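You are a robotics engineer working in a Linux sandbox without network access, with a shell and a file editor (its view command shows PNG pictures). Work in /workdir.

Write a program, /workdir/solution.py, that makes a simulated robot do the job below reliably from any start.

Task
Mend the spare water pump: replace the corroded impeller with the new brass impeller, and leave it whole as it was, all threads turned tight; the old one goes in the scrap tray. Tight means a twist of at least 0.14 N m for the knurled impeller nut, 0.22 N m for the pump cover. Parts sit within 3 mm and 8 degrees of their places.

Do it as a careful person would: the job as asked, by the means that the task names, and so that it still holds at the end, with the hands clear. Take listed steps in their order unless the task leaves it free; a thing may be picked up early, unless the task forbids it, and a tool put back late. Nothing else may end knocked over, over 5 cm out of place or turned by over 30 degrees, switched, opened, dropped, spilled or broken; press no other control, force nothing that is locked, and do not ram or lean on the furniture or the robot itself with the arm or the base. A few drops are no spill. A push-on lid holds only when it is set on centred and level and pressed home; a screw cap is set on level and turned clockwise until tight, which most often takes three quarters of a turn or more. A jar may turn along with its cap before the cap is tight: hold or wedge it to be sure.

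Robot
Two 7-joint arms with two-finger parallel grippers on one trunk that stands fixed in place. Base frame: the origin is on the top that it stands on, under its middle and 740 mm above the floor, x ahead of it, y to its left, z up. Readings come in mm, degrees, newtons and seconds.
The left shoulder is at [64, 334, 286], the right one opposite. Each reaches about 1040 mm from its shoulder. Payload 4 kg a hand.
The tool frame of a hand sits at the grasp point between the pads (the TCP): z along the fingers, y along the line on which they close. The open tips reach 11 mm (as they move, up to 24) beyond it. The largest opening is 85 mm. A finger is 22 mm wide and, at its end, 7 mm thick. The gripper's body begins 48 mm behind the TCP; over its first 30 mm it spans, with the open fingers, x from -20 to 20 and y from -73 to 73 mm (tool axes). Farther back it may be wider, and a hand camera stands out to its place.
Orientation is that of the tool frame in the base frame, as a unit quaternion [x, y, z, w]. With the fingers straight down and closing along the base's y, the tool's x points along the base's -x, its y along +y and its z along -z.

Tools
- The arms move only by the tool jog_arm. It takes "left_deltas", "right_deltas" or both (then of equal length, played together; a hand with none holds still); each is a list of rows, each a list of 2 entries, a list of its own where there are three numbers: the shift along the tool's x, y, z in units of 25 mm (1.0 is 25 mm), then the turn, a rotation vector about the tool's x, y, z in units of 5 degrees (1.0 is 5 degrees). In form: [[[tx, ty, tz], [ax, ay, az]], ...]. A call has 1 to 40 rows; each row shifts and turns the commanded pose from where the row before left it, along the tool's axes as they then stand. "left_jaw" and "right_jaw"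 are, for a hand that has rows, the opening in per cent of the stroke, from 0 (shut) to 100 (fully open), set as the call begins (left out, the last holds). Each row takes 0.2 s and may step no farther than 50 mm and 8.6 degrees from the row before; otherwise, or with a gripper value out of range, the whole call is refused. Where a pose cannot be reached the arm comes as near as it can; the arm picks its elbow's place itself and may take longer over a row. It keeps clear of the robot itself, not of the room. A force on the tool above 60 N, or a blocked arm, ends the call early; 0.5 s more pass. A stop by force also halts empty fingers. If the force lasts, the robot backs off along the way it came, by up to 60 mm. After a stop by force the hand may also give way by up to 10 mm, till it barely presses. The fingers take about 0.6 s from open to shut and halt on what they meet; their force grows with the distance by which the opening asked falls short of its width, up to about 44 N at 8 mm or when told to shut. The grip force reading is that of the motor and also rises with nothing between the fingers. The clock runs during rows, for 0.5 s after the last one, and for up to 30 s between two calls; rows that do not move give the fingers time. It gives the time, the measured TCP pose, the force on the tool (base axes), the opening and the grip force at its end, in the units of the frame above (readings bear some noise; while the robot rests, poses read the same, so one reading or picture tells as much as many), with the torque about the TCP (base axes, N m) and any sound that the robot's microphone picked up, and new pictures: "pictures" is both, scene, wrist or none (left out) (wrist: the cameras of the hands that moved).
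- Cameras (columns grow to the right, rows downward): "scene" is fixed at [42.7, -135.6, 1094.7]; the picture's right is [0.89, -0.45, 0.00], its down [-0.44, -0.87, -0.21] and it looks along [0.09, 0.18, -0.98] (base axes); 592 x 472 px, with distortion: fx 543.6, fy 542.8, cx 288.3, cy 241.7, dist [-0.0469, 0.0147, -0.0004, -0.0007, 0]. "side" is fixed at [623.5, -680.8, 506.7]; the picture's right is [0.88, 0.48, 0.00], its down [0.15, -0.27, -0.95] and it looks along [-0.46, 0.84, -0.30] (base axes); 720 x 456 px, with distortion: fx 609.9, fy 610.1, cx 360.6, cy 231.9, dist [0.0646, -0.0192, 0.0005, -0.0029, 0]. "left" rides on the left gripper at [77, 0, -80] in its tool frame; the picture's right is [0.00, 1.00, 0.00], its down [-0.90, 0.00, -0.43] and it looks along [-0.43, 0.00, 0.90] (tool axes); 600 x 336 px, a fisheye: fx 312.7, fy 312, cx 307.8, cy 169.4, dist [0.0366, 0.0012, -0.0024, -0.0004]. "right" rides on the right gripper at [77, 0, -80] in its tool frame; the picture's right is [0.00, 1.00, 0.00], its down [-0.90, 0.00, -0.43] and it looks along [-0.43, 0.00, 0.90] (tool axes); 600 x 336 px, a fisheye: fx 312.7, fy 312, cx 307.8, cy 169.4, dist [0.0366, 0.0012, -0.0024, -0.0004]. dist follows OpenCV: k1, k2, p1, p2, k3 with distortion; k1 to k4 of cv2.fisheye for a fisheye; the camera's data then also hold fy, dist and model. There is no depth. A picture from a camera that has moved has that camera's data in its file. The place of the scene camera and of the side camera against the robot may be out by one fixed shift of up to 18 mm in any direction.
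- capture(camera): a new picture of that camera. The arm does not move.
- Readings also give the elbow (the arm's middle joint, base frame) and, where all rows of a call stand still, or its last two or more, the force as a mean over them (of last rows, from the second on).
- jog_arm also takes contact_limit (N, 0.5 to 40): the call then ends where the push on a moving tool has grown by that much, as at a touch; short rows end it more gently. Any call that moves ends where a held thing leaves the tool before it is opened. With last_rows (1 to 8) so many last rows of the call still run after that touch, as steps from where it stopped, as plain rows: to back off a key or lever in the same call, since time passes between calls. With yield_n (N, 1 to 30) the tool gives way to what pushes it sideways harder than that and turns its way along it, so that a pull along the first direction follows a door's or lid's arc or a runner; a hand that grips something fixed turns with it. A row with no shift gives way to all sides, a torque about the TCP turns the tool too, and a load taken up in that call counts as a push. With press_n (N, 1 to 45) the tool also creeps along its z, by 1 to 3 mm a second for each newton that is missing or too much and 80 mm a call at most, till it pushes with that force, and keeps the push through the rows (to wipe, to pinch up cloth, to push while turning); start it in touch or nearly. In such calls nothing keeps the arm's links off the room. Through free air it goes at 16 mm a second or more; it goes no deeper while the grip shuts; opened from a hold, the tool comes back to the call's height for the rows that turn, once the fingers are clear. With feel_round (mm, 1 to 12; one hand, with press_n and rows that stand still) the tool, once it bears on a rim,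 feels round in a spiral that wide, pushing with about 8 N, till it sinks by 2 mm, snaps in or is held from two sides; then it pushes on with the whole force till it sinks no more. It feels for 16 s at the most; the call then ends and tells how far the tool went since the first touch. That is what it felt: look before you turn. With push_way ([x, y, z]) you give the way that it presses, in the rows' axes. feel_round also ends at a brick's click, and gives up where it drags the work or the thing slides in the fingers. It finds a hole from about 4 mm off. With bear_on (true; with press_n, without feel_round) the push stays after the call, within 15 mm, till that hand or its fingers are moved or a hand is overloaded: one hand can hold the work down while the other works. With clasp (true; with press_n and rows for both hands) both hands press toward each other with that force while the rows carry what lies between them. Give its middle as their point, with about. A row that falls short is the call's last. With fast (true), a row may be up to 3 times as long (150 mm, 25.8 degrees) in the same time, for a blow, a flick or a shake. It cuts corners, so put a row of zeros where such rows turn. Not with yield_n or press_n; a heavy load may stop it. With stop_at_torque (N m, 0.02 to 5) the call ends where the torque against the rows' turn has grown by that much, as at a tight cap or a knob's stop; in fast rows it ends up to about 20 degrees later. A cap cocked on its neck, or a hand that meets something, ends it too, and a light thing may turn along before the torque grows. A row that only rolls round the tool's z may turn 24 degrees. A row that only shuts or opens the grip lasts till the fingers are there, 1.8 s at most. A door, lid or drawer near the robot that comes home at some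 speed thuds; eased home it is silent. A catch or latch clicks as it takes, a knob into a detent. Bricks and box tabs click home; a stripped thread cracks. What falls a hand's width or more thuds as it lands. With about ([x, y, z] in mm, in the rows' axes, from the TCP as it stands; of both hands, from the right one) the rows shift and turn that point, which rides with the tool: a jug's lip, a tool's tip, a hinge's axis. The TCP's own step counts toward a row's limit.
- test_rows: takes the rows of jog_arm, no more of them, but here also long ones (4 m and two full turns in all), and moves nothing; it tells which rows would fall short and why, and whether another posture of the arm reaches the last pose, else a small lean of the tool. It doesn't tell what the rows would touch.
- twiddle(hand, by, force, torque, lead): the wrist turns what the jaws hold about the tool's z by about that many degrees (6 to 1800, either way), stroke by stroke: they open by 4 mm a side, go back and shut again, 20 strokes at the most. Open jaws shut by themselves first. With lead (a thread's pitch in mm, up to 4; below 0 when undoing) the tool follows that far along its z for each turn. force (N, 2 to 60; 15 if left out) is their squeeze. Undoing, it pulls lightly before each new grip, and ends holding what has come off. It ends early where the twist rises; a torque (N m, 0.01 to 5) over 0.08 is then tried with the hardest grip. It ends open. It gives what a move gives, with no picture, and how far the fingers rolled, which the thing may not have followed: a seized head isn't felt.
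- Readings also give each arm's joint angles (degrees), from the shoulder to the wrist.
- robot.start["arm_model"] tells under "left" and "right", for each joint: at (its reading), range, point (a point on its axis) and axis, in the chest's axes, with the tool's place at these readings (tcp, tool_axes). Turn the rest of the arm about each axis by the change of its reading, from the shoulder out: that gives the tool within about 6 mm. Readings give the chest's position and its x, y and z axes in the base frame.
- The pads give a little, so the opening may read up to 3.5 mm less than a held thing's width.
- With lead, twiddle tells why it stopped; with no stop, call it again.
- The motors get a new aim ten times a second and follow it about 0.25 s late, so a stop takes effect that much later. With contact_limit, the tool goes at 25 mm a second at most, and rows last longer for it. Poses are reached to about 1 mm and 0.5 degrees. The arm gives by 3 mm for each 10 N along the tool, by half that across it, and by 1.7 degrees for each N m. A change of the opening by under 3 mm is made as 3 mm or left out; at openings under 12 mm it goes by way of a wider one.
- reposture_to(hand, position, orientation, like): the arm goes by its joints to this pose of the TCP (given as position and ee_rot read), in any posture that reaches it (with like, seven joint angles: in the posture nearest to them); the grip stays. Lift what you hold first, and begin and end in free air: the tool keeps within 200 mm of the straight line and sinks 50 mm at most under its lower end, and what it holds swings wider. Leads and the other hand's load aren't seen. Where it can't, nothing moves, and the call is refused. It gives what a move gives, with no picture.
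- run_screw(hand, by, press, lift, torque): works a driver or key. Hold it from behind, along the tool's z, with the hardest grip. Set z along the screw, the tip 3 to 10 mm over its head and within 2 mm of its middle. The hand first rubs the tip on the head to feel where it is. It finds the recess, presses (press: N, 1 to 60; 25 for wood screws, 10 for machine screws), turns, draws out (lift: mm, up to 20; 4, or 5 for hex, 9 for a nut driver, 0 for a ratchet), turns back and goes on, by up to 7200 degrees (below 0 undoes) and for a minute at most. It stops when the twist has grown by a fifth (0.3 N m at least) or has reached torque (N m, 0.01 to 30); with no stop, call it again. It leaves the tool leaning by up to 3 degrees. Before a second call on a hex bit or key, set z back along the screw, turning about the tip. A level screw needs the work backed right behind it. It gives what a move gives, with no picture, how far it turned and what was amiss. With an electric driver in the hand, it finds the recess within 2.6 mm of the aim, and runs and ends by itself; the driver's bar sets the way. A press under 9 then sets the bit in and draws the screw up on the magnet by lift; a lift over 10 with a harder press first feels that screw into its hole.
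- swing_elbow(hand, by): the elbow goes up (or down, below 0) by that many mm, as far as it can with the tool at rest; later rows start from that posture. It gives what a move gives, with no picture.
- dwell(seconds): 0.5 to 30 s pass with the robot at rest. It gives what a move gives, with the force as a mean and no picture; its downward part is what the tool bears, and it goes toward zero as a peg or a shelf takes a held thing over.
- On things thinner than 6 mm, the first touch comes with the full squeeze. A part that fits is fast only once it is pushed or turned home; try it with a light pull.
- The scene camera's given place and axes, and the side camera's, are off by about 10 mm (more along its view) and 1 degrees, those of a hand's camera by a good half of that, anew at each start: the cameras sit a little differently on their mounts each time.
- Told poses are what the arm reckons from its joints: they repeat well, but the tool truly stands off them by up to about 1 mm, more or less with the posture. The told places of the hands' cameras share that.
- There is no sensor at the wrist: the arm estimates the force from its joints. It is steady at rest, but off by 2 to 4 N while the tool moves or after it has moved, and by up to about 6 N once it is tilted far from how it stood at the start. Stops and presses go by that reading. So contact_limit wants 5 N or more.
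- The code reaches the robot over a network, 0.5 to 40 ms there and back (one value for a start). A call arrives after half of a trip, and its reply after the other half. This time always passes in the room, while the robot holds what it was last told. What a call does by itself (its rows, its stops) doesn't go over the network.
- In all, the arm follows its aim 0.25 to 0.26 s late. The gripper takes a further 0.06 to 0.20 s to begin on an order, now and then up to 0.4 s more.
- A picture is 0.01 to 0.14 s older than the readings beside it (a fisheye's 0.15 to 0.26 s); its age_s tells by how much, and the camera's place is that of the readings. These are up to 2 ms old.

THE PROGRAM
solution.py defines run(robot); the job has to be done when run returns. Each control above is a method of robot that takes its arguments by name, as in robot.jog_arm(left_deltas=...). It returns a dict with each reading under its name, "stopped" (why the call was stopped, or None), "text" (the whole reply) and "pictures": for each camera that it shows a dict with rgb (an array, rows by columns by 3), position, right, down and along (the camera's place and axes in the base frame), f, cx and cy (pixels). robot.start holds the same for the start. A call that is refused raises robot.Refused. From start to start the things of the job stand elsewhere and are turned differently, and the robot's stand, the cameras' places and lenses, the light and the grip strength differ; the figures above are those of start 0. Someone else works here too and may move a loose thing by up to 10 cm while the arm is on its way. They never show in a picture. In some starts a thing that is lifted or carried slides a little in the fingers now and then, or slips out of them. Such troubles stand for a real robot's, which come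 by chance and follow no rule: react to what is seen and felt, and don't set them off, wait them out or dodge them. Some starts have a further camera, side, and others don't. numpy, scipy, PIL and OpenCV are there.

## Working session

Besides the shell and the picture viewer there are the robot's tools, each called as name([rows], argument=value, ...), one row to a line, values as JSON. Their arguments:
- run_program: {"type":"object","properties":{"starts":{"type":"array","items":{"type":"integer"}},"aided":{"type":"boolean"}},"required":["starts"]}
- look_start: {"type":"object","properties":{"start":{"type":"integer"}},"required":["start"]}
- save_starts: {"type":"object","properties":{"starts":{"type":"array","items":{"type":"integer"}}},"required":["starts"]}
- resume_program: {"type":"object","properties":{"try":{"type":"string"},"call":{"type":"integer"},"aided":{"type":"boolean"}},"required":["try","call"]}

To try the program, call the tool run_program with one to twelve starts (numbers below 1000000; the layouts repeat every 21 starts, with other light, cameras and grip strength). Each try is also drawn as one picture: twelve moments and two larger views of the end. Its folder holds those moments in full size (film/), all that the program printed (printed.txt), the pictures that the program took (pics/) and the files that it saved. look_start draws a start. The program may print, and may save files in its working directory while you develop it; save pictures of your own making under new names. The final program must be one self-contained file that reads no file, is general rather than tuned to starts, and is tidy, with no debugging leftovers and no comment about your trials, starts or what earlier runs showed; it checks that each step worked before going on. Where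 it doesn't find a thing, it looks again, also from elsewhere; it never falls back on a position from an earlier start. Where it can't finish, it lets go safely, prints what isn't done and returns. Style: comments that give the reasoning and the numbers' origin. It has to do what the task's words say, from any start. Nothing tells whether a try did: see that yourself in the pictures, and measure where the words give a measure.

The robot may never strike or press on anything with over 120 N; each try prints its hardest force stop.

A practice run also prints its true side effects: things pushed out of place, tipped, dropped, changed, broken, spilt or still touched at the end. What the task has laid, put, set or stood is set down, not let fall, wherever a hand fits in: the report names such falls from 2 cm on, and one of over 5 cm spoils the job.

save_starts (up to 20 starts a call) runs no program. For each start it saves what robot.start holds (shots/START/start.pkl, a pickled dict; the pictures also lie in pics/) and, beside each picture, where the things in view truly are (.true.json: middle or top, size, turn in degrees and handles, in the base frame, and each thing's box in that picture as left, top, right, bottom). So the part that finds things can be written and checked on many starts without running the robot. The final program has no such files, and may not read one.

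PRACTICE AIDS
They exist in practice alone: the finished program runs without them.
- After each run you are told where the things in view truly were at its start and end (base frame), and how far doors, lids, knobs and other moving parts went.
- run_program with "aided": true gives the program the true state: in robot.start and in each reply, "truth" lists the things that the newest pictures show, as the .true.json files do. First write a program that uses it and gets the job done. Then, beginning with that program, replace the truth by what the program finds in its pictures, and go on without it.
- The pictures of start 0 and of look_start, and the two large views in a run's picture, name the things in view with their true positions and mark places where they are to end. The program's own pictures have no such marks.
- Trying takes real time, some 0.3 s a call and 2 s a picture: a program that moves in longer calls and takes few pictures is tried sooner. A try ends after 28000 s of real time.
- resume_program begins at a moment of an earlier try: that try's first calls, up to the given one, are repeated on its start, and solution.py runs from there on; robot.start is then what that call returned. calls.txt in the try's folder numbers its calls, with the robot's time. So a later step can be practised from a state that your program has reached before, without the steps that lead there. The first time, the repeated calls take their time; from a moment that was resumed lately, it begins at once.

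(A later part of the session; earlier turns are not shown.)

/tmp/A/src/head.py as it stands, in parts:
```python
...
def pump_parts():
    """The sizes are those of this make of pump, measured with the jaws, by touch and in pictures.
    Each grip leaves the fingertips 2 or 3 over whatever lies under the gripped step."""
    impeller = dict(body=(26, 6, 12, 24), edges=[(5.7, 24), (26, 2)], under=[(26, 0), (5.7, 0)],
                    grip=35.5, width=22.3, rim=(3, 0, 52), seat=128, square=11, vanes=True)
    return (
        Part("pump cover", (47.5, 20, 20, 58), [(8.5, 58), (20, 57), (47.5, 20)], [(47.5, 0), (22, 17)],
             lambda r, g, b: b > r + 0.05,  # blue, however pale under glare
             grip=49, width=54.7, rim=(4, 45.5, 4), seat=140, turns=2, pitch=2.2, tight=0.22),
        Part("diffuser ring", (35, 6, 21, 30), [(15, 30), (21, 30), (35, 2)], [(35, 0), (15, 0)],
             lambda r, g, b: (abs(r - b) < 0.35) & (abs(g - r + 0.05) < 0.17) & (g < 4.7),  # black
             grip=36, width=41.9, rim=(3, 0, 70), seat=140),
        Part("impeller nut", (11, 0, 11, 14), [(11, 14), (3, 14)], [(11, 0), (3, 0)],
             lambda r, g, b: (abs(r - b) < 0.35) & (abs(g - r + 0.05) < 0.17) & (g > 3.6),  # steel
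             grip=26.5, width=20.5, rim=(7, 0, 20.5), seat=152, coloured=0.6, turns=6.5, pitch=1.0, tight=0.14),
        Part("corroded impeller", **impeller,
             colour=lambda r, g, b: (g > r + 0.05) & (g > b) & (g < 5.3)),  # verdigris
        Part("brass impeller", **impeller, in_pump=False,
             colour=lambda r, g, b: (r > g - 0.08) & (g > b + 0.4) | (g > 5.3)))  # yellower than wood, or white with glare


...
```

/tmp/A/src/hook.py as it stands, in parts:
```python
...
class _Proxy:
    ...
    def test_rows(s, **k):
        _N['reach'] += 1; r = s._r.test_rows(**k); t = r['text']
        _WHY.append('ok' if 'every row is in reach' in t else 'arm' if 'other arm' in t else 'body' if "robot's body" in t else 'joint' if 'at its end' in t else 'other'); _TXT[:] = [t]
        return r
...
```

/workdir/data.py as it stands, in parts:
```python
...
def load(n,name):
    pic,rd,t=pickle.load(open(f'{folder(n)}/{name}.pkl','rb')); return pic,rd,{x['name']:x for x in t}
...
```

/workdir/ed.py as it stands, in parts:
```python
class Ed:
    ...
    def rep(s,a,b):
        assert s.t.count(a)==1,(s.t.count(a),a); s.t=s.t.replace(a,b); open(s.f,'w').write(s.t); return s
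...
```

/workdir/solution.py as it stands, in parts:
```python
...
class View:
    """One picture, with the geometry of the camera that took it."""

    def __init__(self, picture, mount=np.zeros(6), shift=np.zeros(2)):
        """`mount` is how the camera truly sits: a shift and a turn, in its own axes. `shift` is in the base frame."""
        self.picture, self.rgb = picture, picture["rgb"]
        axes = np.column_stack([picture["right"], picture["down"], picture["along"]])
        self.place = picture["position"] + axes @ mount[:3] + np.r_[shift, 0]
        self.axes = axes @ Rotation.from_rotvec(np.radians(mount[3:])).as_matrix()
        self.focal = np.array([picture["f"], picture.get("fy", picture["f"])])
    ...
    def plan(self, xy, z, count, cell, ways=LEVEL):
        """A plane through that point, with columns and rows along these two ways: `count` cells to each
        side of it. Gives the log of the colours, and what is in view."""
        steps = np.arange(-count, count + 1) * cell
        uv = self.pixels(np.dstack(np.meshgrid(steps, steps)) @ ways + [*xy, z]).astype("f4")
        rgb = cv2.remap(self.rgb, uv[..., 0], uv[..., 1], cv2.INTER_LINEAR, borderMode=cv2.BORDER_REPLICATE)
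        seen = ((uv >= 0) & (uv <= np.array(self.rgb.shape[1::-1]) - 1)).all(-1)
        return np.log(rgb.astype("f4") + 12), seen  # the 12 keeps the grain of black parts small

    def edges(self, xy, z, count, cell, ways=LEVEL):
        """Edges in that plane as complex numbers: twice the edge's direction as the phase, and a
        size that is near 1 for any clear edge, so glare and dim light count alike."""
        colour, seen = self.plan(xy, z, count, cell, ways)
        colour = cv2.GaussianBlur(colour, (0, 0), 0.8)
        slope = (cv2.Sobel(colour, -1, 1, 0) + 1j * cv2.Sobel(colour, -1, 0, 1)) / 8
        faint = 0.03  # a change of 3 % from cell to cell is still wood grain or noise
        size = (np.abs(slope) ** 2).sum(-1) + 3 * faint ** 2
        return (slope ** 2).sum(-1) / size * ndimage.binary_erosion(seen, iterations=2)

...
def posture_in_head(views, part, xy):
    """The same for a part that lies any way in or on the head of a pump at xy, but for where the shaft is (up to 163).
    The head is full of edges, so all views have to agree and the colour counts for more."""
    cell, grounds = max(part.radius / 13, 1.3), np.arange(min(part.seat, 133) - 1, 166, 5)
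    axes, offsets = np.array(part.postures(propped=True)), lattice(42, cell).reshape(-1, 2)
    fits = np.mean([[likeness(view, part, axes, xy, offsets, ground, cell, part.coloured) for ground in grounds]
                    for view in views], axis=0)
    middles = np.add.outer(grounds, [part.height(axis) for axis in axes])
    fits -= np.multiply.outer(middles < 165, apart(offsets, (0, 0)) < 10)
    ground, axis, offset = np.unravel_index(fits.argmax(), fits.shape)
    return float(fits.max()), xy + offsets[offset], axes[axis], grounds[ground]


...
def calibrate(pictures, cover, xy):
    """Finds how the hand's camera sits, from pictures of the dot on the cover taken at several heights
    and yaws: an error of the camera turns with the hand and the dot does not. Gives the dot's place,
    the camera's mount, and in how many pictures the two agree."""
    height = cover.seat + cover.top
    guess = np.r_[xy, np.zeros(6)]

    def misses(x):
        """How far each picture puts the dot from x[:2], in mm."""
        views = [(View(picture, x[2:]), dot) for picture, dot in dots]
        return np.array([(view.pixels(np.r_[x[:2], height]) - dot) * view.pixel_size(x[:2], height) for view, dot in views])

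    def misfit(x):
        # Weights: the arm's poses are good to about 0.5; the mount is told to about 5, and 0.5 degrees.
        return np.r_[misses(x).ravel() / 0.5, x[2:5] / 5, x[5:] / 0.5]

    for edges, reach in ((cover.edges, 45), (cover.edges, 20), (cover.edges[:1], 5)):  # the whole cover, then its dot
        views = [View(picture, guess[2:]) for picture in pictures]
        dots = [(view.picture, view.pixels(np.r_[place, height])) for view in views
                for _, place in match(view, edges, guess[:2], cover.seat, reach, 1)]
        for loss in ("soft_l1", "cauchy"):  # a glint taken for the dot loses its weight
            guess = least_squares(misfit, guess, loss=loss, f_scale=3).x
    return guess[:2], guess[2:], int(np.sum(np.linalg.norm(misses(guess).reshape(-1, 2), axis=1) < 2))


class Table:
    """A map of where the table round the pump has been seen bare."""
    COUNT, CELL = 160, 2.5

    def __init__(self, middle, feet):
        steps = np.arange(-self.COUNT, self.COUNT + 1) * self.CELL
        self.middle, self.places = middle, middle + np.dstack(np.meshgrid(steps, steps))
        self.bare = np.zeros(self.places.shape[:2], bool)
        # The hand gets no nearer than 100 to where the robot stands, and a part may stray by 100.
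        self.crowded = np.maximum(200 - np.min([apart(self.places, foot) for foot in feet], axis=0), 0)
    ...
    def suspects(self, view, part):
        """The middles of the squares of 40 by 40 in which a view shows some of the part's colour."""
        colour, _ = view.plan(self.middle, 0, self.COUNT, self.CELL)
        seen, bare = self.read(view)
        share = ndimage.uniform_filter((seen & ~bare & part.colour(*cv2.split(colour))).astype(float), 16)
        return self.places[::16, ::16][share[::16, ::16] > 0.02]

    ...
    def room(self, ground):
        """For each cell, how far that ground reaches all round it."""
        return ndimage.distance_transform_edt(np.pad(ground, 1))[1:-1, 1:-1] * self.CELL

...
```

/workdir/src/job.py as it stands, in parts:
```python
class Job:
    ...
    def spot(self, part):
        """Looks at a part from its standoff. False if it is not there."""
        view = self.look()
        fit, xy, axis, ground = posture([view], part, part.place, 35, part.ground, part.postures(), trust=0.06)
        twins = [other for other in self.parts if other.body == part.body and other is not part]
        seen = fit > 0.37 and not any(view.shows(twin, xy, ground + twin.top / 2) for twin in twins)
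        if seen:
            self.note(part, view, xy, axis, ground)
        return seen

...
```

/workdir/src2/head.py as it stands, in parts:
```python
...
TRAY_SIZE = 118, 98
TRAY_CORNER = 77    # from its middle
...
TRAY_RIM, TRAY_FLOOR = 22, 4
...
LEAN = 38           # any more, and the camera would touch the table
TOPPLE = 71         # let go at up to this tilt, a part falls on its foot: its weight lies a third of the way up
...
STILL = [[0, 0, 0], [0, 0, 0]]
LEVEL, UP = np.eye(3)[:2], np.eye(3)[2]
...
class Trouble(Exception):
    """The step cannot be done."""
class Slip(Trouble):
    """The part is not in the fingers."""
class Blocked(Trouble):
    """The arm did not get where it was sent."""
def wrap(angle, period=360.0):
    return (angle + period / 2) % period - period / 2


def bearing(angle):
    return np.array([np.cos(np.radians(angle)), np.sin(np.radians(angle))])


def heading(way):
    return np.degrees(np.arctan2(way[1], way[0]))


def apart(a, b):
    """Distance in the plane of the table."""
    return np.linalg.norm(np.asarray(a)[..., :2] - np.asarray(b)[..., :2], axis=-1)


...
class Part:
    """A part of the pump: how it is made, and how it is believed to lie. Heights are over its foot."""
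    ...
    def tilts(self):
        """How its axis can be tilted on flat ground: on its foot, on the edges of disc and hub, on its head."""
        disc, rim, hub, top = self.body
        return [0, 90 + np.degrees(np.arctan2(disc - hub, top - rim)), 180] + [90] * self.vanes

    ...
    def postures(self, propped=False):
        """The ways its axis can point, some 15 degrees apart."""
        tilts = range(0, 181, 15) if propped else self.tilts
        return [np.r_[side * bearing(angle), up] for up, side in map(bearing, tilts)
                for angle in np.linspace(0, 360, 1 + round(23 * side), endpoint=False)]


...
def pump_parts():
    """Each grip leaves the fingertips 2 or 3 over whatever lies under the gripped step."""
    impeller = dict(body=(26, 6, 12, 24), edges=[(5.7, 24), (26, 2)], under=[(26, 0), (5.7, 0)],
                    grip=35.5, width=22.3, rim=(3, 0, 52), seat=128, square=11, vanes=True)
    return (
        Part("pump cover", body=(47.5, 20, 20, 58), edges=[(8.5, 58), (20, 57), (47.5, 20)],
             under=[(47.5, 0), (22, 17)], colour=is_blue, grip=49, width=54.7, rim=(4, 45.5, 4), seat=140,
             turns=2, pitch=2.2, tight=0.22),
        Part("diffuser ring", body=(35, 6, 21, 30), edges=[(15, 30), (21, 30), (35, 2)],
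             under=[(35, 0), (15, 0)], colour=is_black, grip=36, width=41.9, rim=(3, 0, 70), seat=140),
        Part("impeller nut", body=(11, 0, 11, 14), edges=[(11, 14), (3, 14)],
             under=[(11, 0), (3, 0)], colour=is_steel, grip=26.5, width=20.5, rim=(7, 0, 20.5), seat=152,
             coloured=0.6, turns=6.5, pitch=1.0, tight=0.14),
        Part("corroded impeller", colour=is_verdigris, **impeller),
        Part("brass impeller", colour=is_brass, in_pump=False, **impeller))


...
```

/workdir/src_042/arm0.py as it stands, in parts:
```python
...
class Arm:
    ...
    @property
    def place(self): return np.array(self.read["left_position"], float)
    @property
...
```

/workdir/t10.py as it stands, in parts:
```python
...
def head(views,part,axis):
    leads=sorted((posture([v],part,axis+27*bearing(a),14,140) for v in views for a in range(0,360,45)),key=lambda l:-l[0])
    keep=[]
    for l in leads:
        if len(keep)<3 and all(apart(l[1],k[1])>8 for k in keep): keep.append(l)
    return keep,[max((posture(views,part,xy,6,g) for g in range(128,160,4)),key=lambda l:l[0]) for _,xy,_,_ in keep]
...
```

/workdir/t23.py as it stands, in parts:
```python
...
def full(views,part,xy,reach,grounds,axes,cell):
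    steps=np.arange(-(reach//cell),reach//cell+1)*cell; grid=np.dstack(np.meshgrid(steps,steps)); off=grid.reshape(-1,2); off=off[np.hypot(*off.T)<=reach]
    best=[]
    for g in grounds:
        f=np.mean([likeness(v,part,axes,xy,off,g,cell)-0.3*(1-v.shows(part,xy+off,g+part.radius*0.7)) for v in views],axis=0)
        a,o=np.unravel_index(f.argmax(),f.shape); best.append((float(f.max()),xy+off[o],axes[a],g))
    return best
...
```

```bash
cd /workdir && python3 - <<'E'
from ed import Ed
Ed('job').rep("seen = fit > 0.37 and","seen = fit > 0.35 and")
Ed('head').rep('''        Part("corroded impeller", **impeller,
''','''        Part("corroded impeller", **impeller, coloured=0.8,
''')
t=open('src2/head.py').read()
t=t.replace('''        Part("corroded impeller", colour=is_verdigris, **impeller),''','''        Part("corroded impeller", colour=is_verdigris, coloured=0.8, **impeller),  # the rest is rust''')
open('src2/head.py','w').write(t)
E
cat > src2/see.py <<'E'
class View:
    """One picture, with the geometry of the camera that took it."""

    def __init__(self, picture, mount=(0, 0, 0, 0, 0, 0), shift=(0, 0)):
        """`mount` is how the camera truly sits: a shift and a turn in its own axes. `shift` is in the base frame."""
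        self.picture, self.rgb = picture, picture["rgb"]
        axes = np.column_stack([picture["right"], picture["down"], picture["along"]])
        self.place = picture["position"] + axes @ mount[:3] + np.r_[shift, 0]
        self.axes = axes @ Rotation.from_rotvec(np.radians(mount[3:])).as_matrix()
        self.focal = np.array([picture["f"], picture.get("fy", picture["f"])])
        self.middle = np.array([picture["cx"], picture["cy"]])
        self.last = np.array(self.rgb.shape[1::-1]) - 1  # the last column and row
        self.dist = np.array(picture.get("dist", [0] * 5), float)
        self.fisheye = picture.get("model") == "fisheye"

    def pixels(self, points):
        """Where points of the base frame show in the picture, by OpenCV's lens formulas."""
        x, y, z = np.moveaxis((points - self.place) @ self.axes, -1, 0)
        k, side = self.dist, np.hypot(x, y) + 1e-9
        angle = np.arctan2(side, z)
        if self.fisheye:
            scale = angle * np.polyval([*k[3::-1], 1], angle ** 2) / side
            u, v = x * scale, y * scale
        else:
            x, y = x / np.maximum(z, 1), y / np.maximum(z, 1)
            r2 = x * x + y * y
            scale = np.polyval([k[4], k[1], k[0], 1], r2)
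            u = x * scale + 2 * k[2] * x * y + k[3] * (r2 + 2 * x * x)
            v = y * scale + 2 * k[3] * x * y + k[2] * (r2 + 2 * y * y)
        # Far beyond the picture's corners the formulas fold back, so such points are put outside it.
        ahead = angle < (1.3 if self.fisheye else 0.8)
        return np.where(ahead[..., None], np.stack([u, v], -1) * self.focal + self.middle, -99)

    def pixel_size(self, xy, z):
        return np.linalg.norm(self.place - [*xy, z]) / self.focal[0]

    def plan(self, xy, z, count, cell, ways=LEVEL):
        """A plane through that point, with columns and rows along these two ways: `count` cells to each
        side of it. Gives the log of the colours, and what is in view."""
        uv = self.pixels(grid(count, cell) @ ways + [*xy, z]).astype("f4")
        rgb = cv2.remap(self.rgb, uv[..., 0], uv[..., 1], cv2.INTER_LINEAR, borderMode=cv2.BORDER_REPLICATE)
        return log_colour(rgb.astype("f4")), ((uv >= 0) & (uv <= self.last)).all(-1)

    def edges(self, xy, z, count, cell, ways=LEVEL):
        """Edges in that plane as complex numbers: twice the edge's direction as the phase, and a
        size that is near 1 for any clear edge, so glare and dim light count alike."""
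        colour, seen = self.plan(xy, z, count, cell, ways)
        colour = cv2.GaussianBlur(colour, (0, 0), 0.8)
        slope = (cv2.Sobel(colour, -1, 1, 0) + 1j * cv2.Sobel(colour, -1, 0, 1)) / 8
        faint = 0.03  # a change of 3 % from cell to cell is still wood grain or noise
        size = (np.abs(slope) ** 2).sum(-1) + 3 * faint ** 2
        return (slope ** 2).sum(-1) / size * ndimage.binary_erosion(seen, iterations=2)

    def shows(self, part, xy, z):
        """Whether the picture has the part's colour round that place, by the median of three rings."""
        ring = part.radius * bearing(np.arange(0, 360, 30)).T
        uv = self.pixels(np.insert(xy + np.concatenate([0.35 * ring, 0.6 * ring, 0.8 * ring]), 2, z, axis=1))
        u, v = np.clip(np.round(uv), 0, self.last).astype(int).T
        return part.colour(*log_colour(np.median(self.rgb[v, u], axis=0)))


def log_colour(rgb):
    return np.log(rgb + 12)  # the 12 keeps the grain of black parts small


def grid(count, cell):
    """Rows and columns of offsets (x, y), `count` cells to each side."""
    steps = np.arange(-count, count + 1) * cell
    return np.dstack(np.meshgrid(steps, steps))


def lattice(reach, cell):
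    """The same as a list, from -reach to reach."""
    return grid(reach // cell, cell).reshape(-1, 2)


def circle(radius):
    """A flat shape: its points and their normals, as complex numbers."""
    normals = np.exp(2j * np.pi * np.arange(96) / 96)
    return radius * normals, normals


def oblong(length, width, yaw):
    along = np.linspace(-0.42, 0.42, 24)  # short of the corners, which are rounded
    points = np.concatenate([length / 2 + 1j * width * along, length * along + 0.5j * width])
    normals = np.repeat([1, 1j], along.size)
    turn = np.exp(1j * np.radians(yaw))
    return np.append(points, -points) * turn, np.append(normals, normals) * turn


def agreement(edges, shape, cell):
    """For each cell, the fit of a flat shape laid round it."""
    points, normals = shape
    half = int(np.abs(points).max() / cell) + 2
    stencil = np.zeros((2 * half + 1, 2 * half + 1), complex)
    column, row = half + points.real / cell, half + points.imag / cell
    for r in (np.floor(row), np.floor(row) + 1):
        for c in (np.floor(column), np.floor(column) + 1):
            share = (1 - np.abs(row - r)) * (1 - np.abs(column - c)) / points.size
            np.add.at(stencil, (r.astype(int), c.astype(int)), share * normals ** 2)
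    return sum(cv2.filter2D(half(edges).astype("f4"), -1, half(stencil).astype("f4"), borderType=cv2.BORDER_CONSTANT)
               for half in (np.real, np.imag))


def peaks(fits, xy, cell, reach, most):
    """The best hilltops of a map round xy, as (fit, place). A parabola puts them between the cells."""
    offsets, found = grid(len(fits) // 2, cell), []
    tops = (fits == ndimage.maximum_filter(fits, 7)) & (apart(offsets, (0, 0)) <= reach) & (fits > 0)
    for row, column in sorted(np.argwhere(tops), key=lambda at: -fits[tuple(at)])[:most]:
        fine = [(c - a) / (2 * (2 * b - a - c) + 1e-9)
                for a, b, c in (fits[row, column - 1:column + 2], fits[row - 1:row + 2, column])]
        found.append((float(fits[row, column]), xy + offsets[row, column] + cell * np.array(fine)))
    return found


def match(view, circles, xy, foot, reach, most=6):
    """Places near xy where an upright part shows. `circles` are its edges: (radius, height over its foot)."""
    cell = view.pixel_size(xy, foot + max(height for _, height in circles))
    count = int((reach + max(radius for radius, _ in circles)) / cell) + 4
    fits = [agreement(view.edges(xy, foot + height, count, cell), circle(radius), cell) for radius, height in circles]
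    return peaks(np.mean(fits, axis=0), xy, cell, reach, most)


def match_tray(view, xy, reach):
    """The same for the scrap tray, by its rim, turned any way."""
    cell = max(view.pixel_size(xy, TRAY_RIM), 1.5)
    edges = view.edges(xy, TRAY_RIM, int((reach + TRAY_CORNER + 3) / cell) + 4, cell)
    fits = [agreement(edges, oblong(*TRAY_SIZE, yaw), cell) for yaw in range(0, 180, 4)]
    return peaks(np.max(fits, axis=0), xy, cell, reach, 3)


def sightings(view, part, xy, foot, reach):
    """Places near xy that have an upright part's edges and colour, as (fit, place), the best first.
    A part in clear view fits by 0.6 to 0.9; glare or fingers in the way bring that down to 0.4."""
    return [(fit, place) for fit, place in match(view, part.edges, xy, foot, reach)
            if fit > 0.35 and view.shows(part, place, foot + part.top / 2)]


def square_yaw(view, xy, z, side):
    """How a square of this side round xy is turned (it repeats every 90 degrees), and how clearly, from 0 to 1."""
    cell = view.pixel_size(xy, z) / 1.5
    count = int(side / cell) + 4
    edges = view.edges(xy, z, count, cell)[apart(grid(count, cell), (0, 0)) < 0.72 * side]  # out to its corners
    total = (edges ** 2 * np.abs(edges)).sum()
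    return np.degrees(np.angle(total)) / 4, np.abs(total) / ((np.abs(edges) ** 3).sum() + 1e-9)


def outline(part, axis, sight):
    """The edges of a part that show from the direction `sight`: points, from its middle, and the step at each."""
    disc, rim, hub, top = part.body
    across = np.cross(axis, sight + 1e-6)
    across /= np.linalg.norm(across)
    turn = np.linspace(0, 2 * np.pi, 33)[:, None]
    ring = np.cos(turn) * across + np.sin(turn) * np.cross(across, axis)  # the near half comes first
    from_top, on_side = sight @ axis > 0, abs(axis[2]) < 0.9
    lines = [radius * ring + height * axis for radius, height in (part.edges if from_top else part.under)]
    for radius, low, high in ((disc, 0, rim), (hub, rim, top)):
        if on_side and high > low:  # the flanks of disc and hub, and the near half of their far ends
            flank, far_end = np.linspace(low, high, 5)[:, None] * axis, (low if from_top else high) * axis
            lines += [flank + radius * across, flank - radius * across, radius * ring[:17] + far_end]
    points = np.concatenate([line[1:] + line[:-1] for line in lines]) / 2
    steps = np.concatenate([np.diff(line, axis=0) for line in lines])
    hidden = np.zeros(len(points), bool)
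    if on_side:  # a point is hidden if the ray from it to the camera runs through the part
        rays = points[:, None] + np.arange(3, 2 * disc, 2)[:, None] * sight
        height = rays @ axis
        radius = np.sqrt(np.abs((rays ** 2).sum(-1) - height ** 2))
        inside = (np.abs(height - top / 2) < top / 2 - 0.3) & (radius < np.where(height < rim, disc, hub) - 0.8)
        hidden = inside.any(axis=1)
        hollow = slice(0 if from_top else 32 * len(part.under))  # what is in the underside shows through its mouth
        hidden[hollow] = ((radius > disc) & (height > 0.3)).any(axis=1)[hollow]
    return points[~hidden] - top / 2 * axis, steps[~hidden]


def likeness(view, part, axes, xy, offsets, ground, cell, strict=1.0):
    """The fit of a part's outline for each of its axes and each offset from xy, in the plane that faces the
    camera there. The share of the outline that lacks the part's colour is taken off, times `strict`."""
    sight = np.r_[xy, ground + part.top / 2] - view.place
    distance = np.linalg.norm(sight)
    sight, across = sight / distance, np.cross(sight, view.axes[:, 1])
    across /= np.linalg.norm(across)
    ways = np.array([across, np.cross(sight, across)])
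    count = int(1.6 * (np.abs(offsets).max() + part.radius) / cell)  # out to the corners, and a little more
    plane = xy, ground + part.top / 2, count, cell, ways
    edges, onto, fits = view.edges(*plane).astype("c8"), [1, 1j] @ ways, []
    if not edges.any():  # out of view
        return np.zeros((len(axes), len(offsets)))
    colour = part.colour(*cv2.split(cv2.GaussianBlur(view.plan(*plane)[0], (0, 0), 0.8)))
    colour = ndimage.maximum_filter(colour, 3)  # on the outline, either side may have it
    for axis in axes:
        points, steps = outline(part, axis, -sight)
        points[:, 2] += part.height(axis) - part.top / 2
        depth = 1 + np.add.outer(offsets @ sight[:2], points @ sight, dtype="f4") / distance
        at = np.add.outer(offsets @ onto[:2], points @ onto, dtype="c8") / (depth * cell) + (count + 0.5) * (1 + 1j)
        at = np.clip(at.imag.astype(int), 0, 2 * count), np.clip(at.real.astype(int), 0, 2 * count)
        way = steps @ onto - (points @ onto) * (steps @ sight) / distance + 1e-6
        length = np.abs(way)
        lack = np.maximum(part.coloured - colour[at] @ length / length.sum(), 0)
        fits.append(-(edges[at] @ (way.conj() ** 2 / length)).real / length.sum() - strict * lack)
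    return np.array(fits)


def posture(views, part, xy, reach, ground, axes, trust=0.0):
    """How a part near xy lies: (fit, place, axis, ground). The two views that show it best decide, and
    since glare can take its colour away, that counts less. Up to `trust` is taken off for each of place
    and axis, as they differ from what is believed."""
    cell = max(part.radius / 22, min(view.pixel_size(xy, ground) for view in views))
    offsets = lattice(reach, cell)
    fits = [likeness(view, part, axes, xy, offsets, ground, cell, strict=0.4) for view in views]
    fits = np.sort(fits, axis=0)[-2:].mean(axis=0)
    fits -= trust * np.add.outer(np.array(axes) @ part.axis < 0.9, apart(offsets, (0, 0)) / reach)
    axis, offset = np.unravel_index(fits.argmax(), fits.shape)
    return float(fits.max()), xy + offsets[offset], axes[axis], ground


def posture_in_head(views, part, xy):
    """The same for a part that lies any way in or on the head of a pump at xy, but for where the shaft is
    (up to 163). The head is full of edges, so all views have to agree and the colour counts in full."""
    cell, grounds = max(part.radius / 13, 1.3), np.arange(min(part.seat, 133) - 1, 166, 5)
    axes, offsets = np.array(part.postures(propped=True)), lattice(42, cell)
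    fits = np.mean([[likeness(view, part, axes, xy, offsets, ground, cell) for ground in grounds]
                    for view in views], axis=0)
    middles = np.add.outer(grounds, [part.height(axis) for axis in axes])
    fits -= np.multiply.outer(middles < 165, apart(offsets, (0, 0)) < 10)
    ground, axis, offset = np.unravel_index(fits.argmax(), fits.shape)
    return float(fits.max()), xy + offsets[offset], axes[axis], grounds[ground]


def fit_on_seat(views, part, xy):
    """The fit of a part that sits level on the axis of that pump, home or up to 20 higher."""
    cell, offsets = max(part.radius / 22, 0.7), lattice(5, 1)
    return np.mean([[likeness(view, part, [UP], xy, offsets, part.seat + rise, cell) for rise in range(0, 21, 4)]
                    for view in views], axis=0).max()


def calibrate(pictures, cover, xy):
    """Finds how the hand's camera sits, from pictures of the dot on the cover taken at several heights
    and yaws: an error of the camera turns with the hand and the dot does not. Gives the dot's place,
    the camera's mount, and in how many pictures the two agree to within 2."""
    height, guess = cover.seat + cover.top, np.r_[xy, np.zeros(6)]

    def misses(x):
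        """How far each picture puts the dot from x[:2], in mm."""
        views = [(View(picture, x[2:]), dot) for picture, dot in dots]
        return np.reshape([(view.pixels(np.r_[x[:2], height]) - dot) * view.pixel_size(x[:2], height)
                           for view, dot in views], (-1, 2))

    def misfit(x):
        # Weights: the arm's poses are good to about 0.5; the mount is told to about 5, and 0.5 degrees.
        return np.r_[misses(x).ravel() / 0.5, x[2:5] / 5, x[5:] / 0.5]

    for edges, reach in ((cover.edges, 45), (cover.edges, 20), (cover.edges[:1], 5)):  # the whole cover, then its dot
        views = [View(picture, guess[2:]) for picture in pictures]
        dots = [(view.picture, view.pixels(np.r_[place, height])) for view in views
                for _, place in match(view, edges, guess[:2], cover.seat, reach, 1)]
        for loss in ("soft_l1", "cauchy"):  # a glint taken for the dot loses its weight
            guess = least_squares(misfit, guess, loss=loss, f_scale=3).x
    return guess[:2], guess[2:], int(np.sum(apart(misses(guess), (0, 0)) < 2))


class Table:
    """A map of where the table round the pump has been seen bare."""
    COUNT, CELL = 160, 2.5  # 400 to each side

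    def __init__(self, middle, feet):
        self.middle, self.places = middle, middle + grid(self.COUNT, self.CELL)
        self.bare = np.zeros(self.places.shape[:2], bool)
        # The hand gets no nearer than 100 to where the robot stands, and a part may stray by 100.
        self.crowded = np.maximum(200 - np.min([apart(self.places, foot) for foot in feet], axis=0), 0)

    def read(self, view):
        """What a view shows well, and what of that is bare: it has no edges, and the hue of most of the wood
        near the pump. The bounds are as wide as grain and soft shadows make the wood vary."""
        colour, seen = view.plan(self.middle, 0, self.COUNT, self.CELL)
        seen &= apart(self.places, view.place) < 1.2 * view.place[2]  # a flat glance sees under things
        r, g, b = cv2.split(cv2.GaussianBlur(colour, (0, 0), 1.2))
        red, green, light = r - b, g - (r + b) / 2, (r + g + b) / 3
        wood = seen & (red > 0.28) & (apart(self.places, self.middle) < 260)
        if wood.sum() < 300:  # less than a palm of it, too little to judge its hue by
            return seen, np.zeros_like(seen)
        even = np.hypot(cv2.Sobel(light, -1, 1, 0), cv2.Sobel(light, -1, 0, 1)) / 8 < 0.07
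        alike = (np.abs(red - np.median(red[wood])) < 0.17) & (np.abs(green - np.median(green[wood])) < 0.05)
        return seen, seen & even & alike

    def add(self, view):
        self.bare |= self.read(view)[1]

    def suspects(self, view, part):
        """The middles of the squares of 40 by 40 in which a view shows some of the part's colour."""
        colour, _ = view.plan(self.middle, 0, self.COUNT, self.CELL)
        seen, bare = self.read(view)
        share = ndimage.uniform_filter((seen & ~bare & part.colour(*cv2.split(colour))).astype(float), 16)
        return self.places[::16, ::16][share[::16, ::16] > 0.02]

    def cell(self, places):
        steps = np.round((np.asarray(places)[..., :2] - self.middle) / self.CELL) + self.COUNT
        return tuple(np.clip(steps, 0, 2 * self.COUNT).astype(int).T[::-1])

    def under(self, things, margin):
        return np.any([apart(self.places, xy) < radius + margin for xy, radius, *_ in things], axis=0)

    def patches(self):
        """What is bare, without specks and slivers."""
        return ndimage.binary_opening(self.bare, iterations=3)

    def room(self, ground):
        """For each cell, how far that ground reaches all round it."""
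        return ndimage.distance_transform_edt(np.pad(ground, 1))[1:-1, 1:-1] * self.CELL

    def spots(self, things, radius, near):
        """Places to lay a part, 35 or more apart: those with room for the fingers as well first, and the nearer."""
        room, places = self.room(self.patches() & ~self.under(things, 0))[::4, ::4], self.places[::4, ::4]
        merit = np.minimum(room, radius + 35) - 0.1 * apart(places, near) - 0.3 * self.crowded[::4, ::4]
        merit[room < max(radius + 12, 38)] = -np.inf  # 38: the open fingers round the smallest parts
        while np.isfinite(merit.max()):
            best = places[np.unravel_index(merit.argmax(), merit.shape)]
            yield best
            merit[apart(places, best) < 35] = -np.inf

    def known(self, things):
        """A test for places that are 30 inside bare table or known things, so that nothing tall stands there."""
        room = self.room(self.patches() | self.under(things, 30))
        return lambda places: np.all(room[self.cell(places)] > 30)


# ---------------------------------------------------------------------------------------------------------- moving

E
sed -i 's/    return sum(cv2.filter2D(half(edges).astype("f4"), -1, half(stencil)/    return sum(cv2.filter2D(pick(edges).astype("f4"), -1, pick(stencil)/; s/               for half in (np.real, np.imag))/               for pick in (np.real, np.imag))/' src2/see.py
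cat > src2/arm.py <<'E'
def tool_axes(yaw, lean=0.0):
    c, s = bearing(yaw)
    down = np.array([[c, s, 0], [s, -c, 0], [0, 0, -1]])
    return down @ Rotation.from_rotvec([0, -np.radians(lean), 0]).as_matrix()


def tool_pose(model, chest, joints):
    """Place and axes of a tool at these joint angles."""
    turn, shift = np.eye(3), np.zeros(3)
    for at, point, axis, joint in zip(model["at"], model["point"], model["axis"], joints):
        one = Rotation.from_rotvec(np.radians(joint - at) * np.array(axis) / np.linalg.norm(axis)).as_matrix()
        shift = shift + turn @ (point - one @ point)
        turn = turn @ one
    return chest + turn @ model["tcp"] + shift, turn @ np.transpose(model["tool_axes"])


def backed(pose, distance):
    """The pose that lies so far back along the fingers."""
    place, yaw, lean = pose
    return place - distance * tool_axes(yaw, lean)[:, 2], yaw, lean


def tips(width):
    """How far the fingertips reach beyond the TCP at this opening: they swing on arcs, from 11 to 24."""
    return 24 - 13 * (width / 85) ** 3


def pads(width):
    """The same for where the pads bear."""
    return tips(width) - 7


def corner(angle):
    """How far a corner of the fingers, which are 22 wide, dips below that point when they slant so."""
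    return np.abs(bearing(angle)) @ [7, 11]


def clearance(balls, things):
    """The least gap between balls (x, y, z, radius) and upright cylinders (place, radius, bottom, top)."""
    z, size = balls[:, 2], balls[:, 3]
    return min((np.hypot(np.maximum(apart(balls, xy) - radius, 0), z - np.clip(z, bottom, top)) - size).min()
               for xy, radius, bottom, top in things)


@dataclass(eq=False)
class Hold:
    """How a part sits in the hand: its middle and axis in the tool's frame, and its width between the pads."""
    part: Part
    middle: np.ndarray
    axis: np.ndarray
    width: float
    room: float = 7  # between it and each pad of the open hand

    @classmethod
    def on(cls, part, axis=UP, yaw=0, lean=0):
        """The hold that a hand at this yaw and lean has on a part whose axis points that way, if any."""
        axes = tool_axes(yaw, lean)
        hold, (height, aside, width) = cls(part, None, axis @ axes, None), part.rim
        if hold.askew:  # the jaws span all of it, and it turns between them as it will
            height, width = part.top / 2, 2 * part.radius
        elif axis[2] > 0.9 or abs(hold.slant) < (97 if aside else 45):  # beyond 97 the disc is in the way of the hub
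            height, aside, width = part.grip - tips(part.width) + corner(hold.slant), 0, part.width
        if width > 75 or aside and abs(hold.slant) < 140:  # the cover is too wide to span: a finger must go into it
            return None
        pinch = (height - part.top / 2) * axis
        pinch[2] = max(pinch[2], 2.5 + corner(lean) - part.height(axis))  # the fingers stay 2.5 over the ground
        hold.middle, hold.width = [0, aside, pads(width)] - pinch @ axes, width
        return hold

    @property
    def askew(self):
        return abs(self.axis[1]) > 0.3

    @property
    def straight(self):
        return self.axis[2] < -0.99

    @property
    def jaw(self):
        return min(self.width + 2 * self.room, 85)

    @property
    def slant(self):
        """How far the part is tilted toward the camera's side when the hand is upright."""
        return 0 if self.askew else round(np.degrees(np.arctan2(self.axis[0], -self.axis[2])))

    @property
    def leans(self):
        """Those at which to let go, the better first. Taken with a lean to one side and laid with a lean to
        the other, a part is turned by 76. If that does not right it, it is set at rest on its side, or it
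        would tumble on onto its head."""
        tilt = 0 if abs(self.slant) - LEAN <= TOPPLE else np.copysign(self.part.tilts[1], self.slant)
        lean = round(np.clip(tilt - self.slant, -LEAN, LEAN))
        return [lean, 0] if lean else [0]

    @property
    def carry(self):
        """The TCP height for crossing the open pump: the highest that can be under a part is the
        diffuser, at 170, and 16 are left for a part that has slid in the fingers."""
        return self.pose((0, 0), 186, 0, 0)[0][2]

    def pose(self, xy, ground, yaw, lean):
        """The hand's pose when the part touches that ground, with its middle over xy."""
        axes = tool_axes(yaw, lean)
        return np.r_[xy, ground + self.part.height(axes @ self.axis)] - axes @ self.middle, yaw, lean

    def tipping(self, yaw, lean):
        """How far beside its place the part is let go, if it will then tip onto its foot about its lowest edge."""
        part, axis = self.part, tool_axes(yaw, lean) @ self.axis
        return axis[:2] * (part.top / 2 + part.radius * np.hypot(*axis[:2]) / (1 + axis[2])) if axis[2] > 0.5 else 0

    def balls(self, pose):
        """The open hand as balls round its told sizes: fingers and body; and last wrist, camera and part."""
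        fingers = [(0, side * (self.jaw / 2 + out), z, radius) for side in (-1, 1)
                   for out, z, radius in ((3, 14, 11), (9, -10, 14), (18, -35, 17), (25, -62, 21))]
        body = [(0, 0, -62, 21), (0, 0, -105, 42), (0, 0, -150, 45)]
        balls = np.array(fingers + body + [(0, 0, -200, 60), (77, 0, -85, 30), (*self.middle, self.part.radius)])
        return np.column_stack([pose[0] + balls[:, :3] @ tool_axes(*pose[1:]).T, balls[:, 3]])

    def sweep(self, way, loaded):
        """The same all along straight legs through these poses."""
        poses = [tuple(a + (b - a) * share for a, b in zip(*leg))
                 for leg in zip(way, way[1:]) for share in np.linspace(0, 1, 7)]
        return np.concatenate([self.balls(pose)[:None if loaded else -1] for pose in poses])


class Arm:
    """The left arm. Rows add to the commanded pose, not the measured one, so that is kept here as `aim`."""

    def __init__(self, robot):
        self.robot, self.read = robot, robot.start
        self.load = None  # a Hold
        self.aim = self.aim_axes = self.yaw = None
        self.lean = 0.0
        self.take_measured()

    @property
    def place(self):
        return np.array(self.read["left_position"], float)

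    @property
    def axes(self):
        return Rotation.from_quat(self.read["left_ee_rot"]).as_matrix()

    @property
    def joints(self):
        return self.read["left_joint angles"]

    @property
    def width(self):
        return self.read["left_width"]

    @property
    def pose(self):
        return self.aim.copy(), self.yaw, self.lean

    def straight_yaw(self, xy):
        """The yaw over xy at which the wrist is in the middle of its range."""
        return heading(np.asarray(xy[:2]) - self.robot.start["arm_model"]["left"]["point"][0][:2])

    def take_measured(self):
        """In free air, and after most stops, the arm is commanded to where it is."""
        self.aim, self.aim_axes = self.place, self.axes
        rough = self.straight_yaw(self.aim) - self.joints[6]  # tells which full turn it is in
        self.yaw = rough + wrap(heading([-self.aim_axes[1, 1], self.aim_axes[0, 1]]) - rough)

    def settle(self):
        """Lets the arm come to rest in free air. Friction leaves it within 0.6 of the commanded place;
        what is beyond that has crept into the reckoning here, and is taken out."""
        self.send([STILL])
        off = self.place - self.aim
        self.aim = self.aim + off - np.clip(off, -0.6, 0.6)

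    def rows(self, way, step=48, turn=8):
        """Rows for straight legs through these poses. A row may be 50 and 8.6 degrees long, a mere roll 24."""
        place, axes, yaw, lean, rows = self.aim, self.aim_axes, self.yaw, self.lean, []
        for goal, to_yaw, to_lean in way:
            shift = np.asarray(goal, float) - place
            askew = Rotation.from_matrix(tool_axes(yaw, lean).T @ axes).as_rotvec()  # left over from a stop
            angle = np.hypot(to_yaw - yaw, to_lean - lean) + np.degrees(np.linalg.norm(askew))
            roll = np.allclose([*shift, *askew, lean, to_lean], 0)
            count = int(np.ceil(max(np.linalg.norm(shift) / step, angle / max(turn, 23 * roll)) - 1e-6))
            for share in np.arange(1, count + 1) / count:
                then = tool_axes(yaw + (to_yaw - yaw) * share, lean + (to_lean - lean) * share)
                then = then @ Rotation.from_rotvec(askew * (1 - share)).as_matrix()
                rows.append([np.round(axes.T @ shift / count / 25, 6).tolist(),
                             np.round(np.degrees(Rotation.from_matrix(axes.T @ then).as_rotvec()) / 5, 6).tolist()])
                axes = then
            place, yaw, lean = place + shift, to_yaw, to_lean
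        return rows or [STILL]

    def reaches(self, *way):
        rows = self.rows(way, step=1000, turn=20)
        if len(rows) > 40:  # short turns keep to the real path, but only 40 rows can be tested
            rows = self.rows(way, step=1000, turn=60)
        try:
            return "every row is in reach" in self.robot.test_rows(left_deltas=rows)["text"]
        except self.robot.Refused:  # longer than can be tested
            return False

    def send(self, rows, **options):
        """Runs rows, and tells why they were stopped, if they were. Raises Slip if the load is gone."""
        for first in range(0, len(rows), 40):
            self.read = self.robot.jog_arm(left_deltas=rows[first:first + 40], **options)
            stop = self.read["stopped"] or ""
            if self.load and ("left the tool" in stop or not self.holds(self.load)):
                raise Slip(f"the {self.load.part.name} slipped from the fingers")
            if stop:
                return stop
        return ""

    def run(self, way, step, **options):
        rows = self.rows(way, step)
        place, self.yaw, self.lean = way[-1]
        self.aim, self.aim_axes = np.array(place, float), tool_axes(self.yaw, self.lean)
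        return self.send(rows, **options)

    def is_off(self):
        """By more than a push of 20 N or a tight thread would deflect it."""
        turned = np.degrees(Rotation.from_matrix(self.axes.T @ self.aim_axes).magnitude())
        return np.linalg.norm(self.place - self.aim) > 6 or turned > 5

    def check(self, stop):
        """A pose out of reach is not told as a stop, so the measured pose is compared too, once the
        arm has had time to catch up."""
        if not stop and self.is_off():
            stop = self.send([STILL] * 5)
        if stop or self.is_off():
            self.take_measured()
            raise Blocked(f"the arm did not get where it was sent ({stop or 'out of reach'})")

    def travel(self, way, **options):
        """A load goes at half speed, 120 mm/s, so that it is not flung if it slips."""
        self.check(self.run(way, 24 if self.load else 48, **options))

    def move(self, place, yaw=None, lean=None):
        self.travel([(place, self.yaw if yaw is None else yaw, self.lean if lean is None else lean)])

    def roll(self, yaw):
        self.move(self.aim, yaw)

    def slide(self, shift, step=4, force=7):
        """Moves gently by that much. True if something holds it back. The force reading wanders by
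        some 4 N, so a touch counts only if a second push gets no farther."""
        goal, along = (self.aim + shift, self.yaw, self.lean), shift / (np.linalg.norm(shift) + 1e-9)
        while True:
            before = self.place
            stop = self.run([goal], step, contact_limit=force)
            short = along @ (self.aim - self.place)
            if "row's line" in stop:  # a touch, which leaves the commanded pose on the way
                self.aim -= short * along
                if along @ (self.place - before) < 1.5:
                    return True
            elif short > 3.5 and not stop and "out of reach" not in self.read["text"]:  # touched too late for a stop
                self.move(self.aim - short * along)
                return True
            else:
                self.check(stop)
                return False

    def slide_to(self, z, **options):
        return self.slide((z - self.aim[2]) * UP, **options)

    def press(self, rows, **options):
        """Rows with a steady push. They leave the commanded pose some mm off, until `come_free`."""
        self.send(rows, **options)
        self.take_measured()

    def come_free(self, z):
        """Rises out of touch, where the commanded pose can be read off the measured one again."""
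        self.send(self.rows([(np.r_[self.aim[:2], z], self.yaw, self.lean)], 15) + [STILL] * 2)
        self.take_measured()

    def holds(self, hold):
        """The pads give by some 2, and a part is up to a tenth wider at its corners than at its flats.
        One that is askew may turn to any width. Empty fingers that are shut read 3."""
        play = hold.width - 3 if hold.askew else max(3.5, hold.width / 10)
        return self.read["left_finger_force"] > 8 and abs(self.width - hold.width) < play

    def grip(self, hold):
        self.send([STILL], left_jaw=0)
        if not self.holds(hold):
            raise Slip(f"the fingers missed the {hold.part.name}")
        self.load = hold

    def open(self, width):
        self.load = None
        self.send([STILL], left_jaw=min(width / 0.85, 100))

    def reposture(self, hand, joints, pose=None):
        """Goes to these joint angles, or to a (place, axes) in the posture nearest to them."""
        model, chest = self.robot.start["arm_model"][hand], np.array(self.read["chest position"])
        place, axes = pose or tool_pose(model, chest, joints)
        self.read = self.robot.reposture_to(hand=hand, position=place.tolist(), like=list(joints),
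                                            orientation=Rotation.from_matrix(axes).as_quat().tolist())
        if self.read["stopped"]:
            raise Trouble(f"the {hand} arm was stopped ({self.read['stopped']})")


# --------------------------------------------------------------------------------------------------------- the job

E
```

```text
(no output)
```

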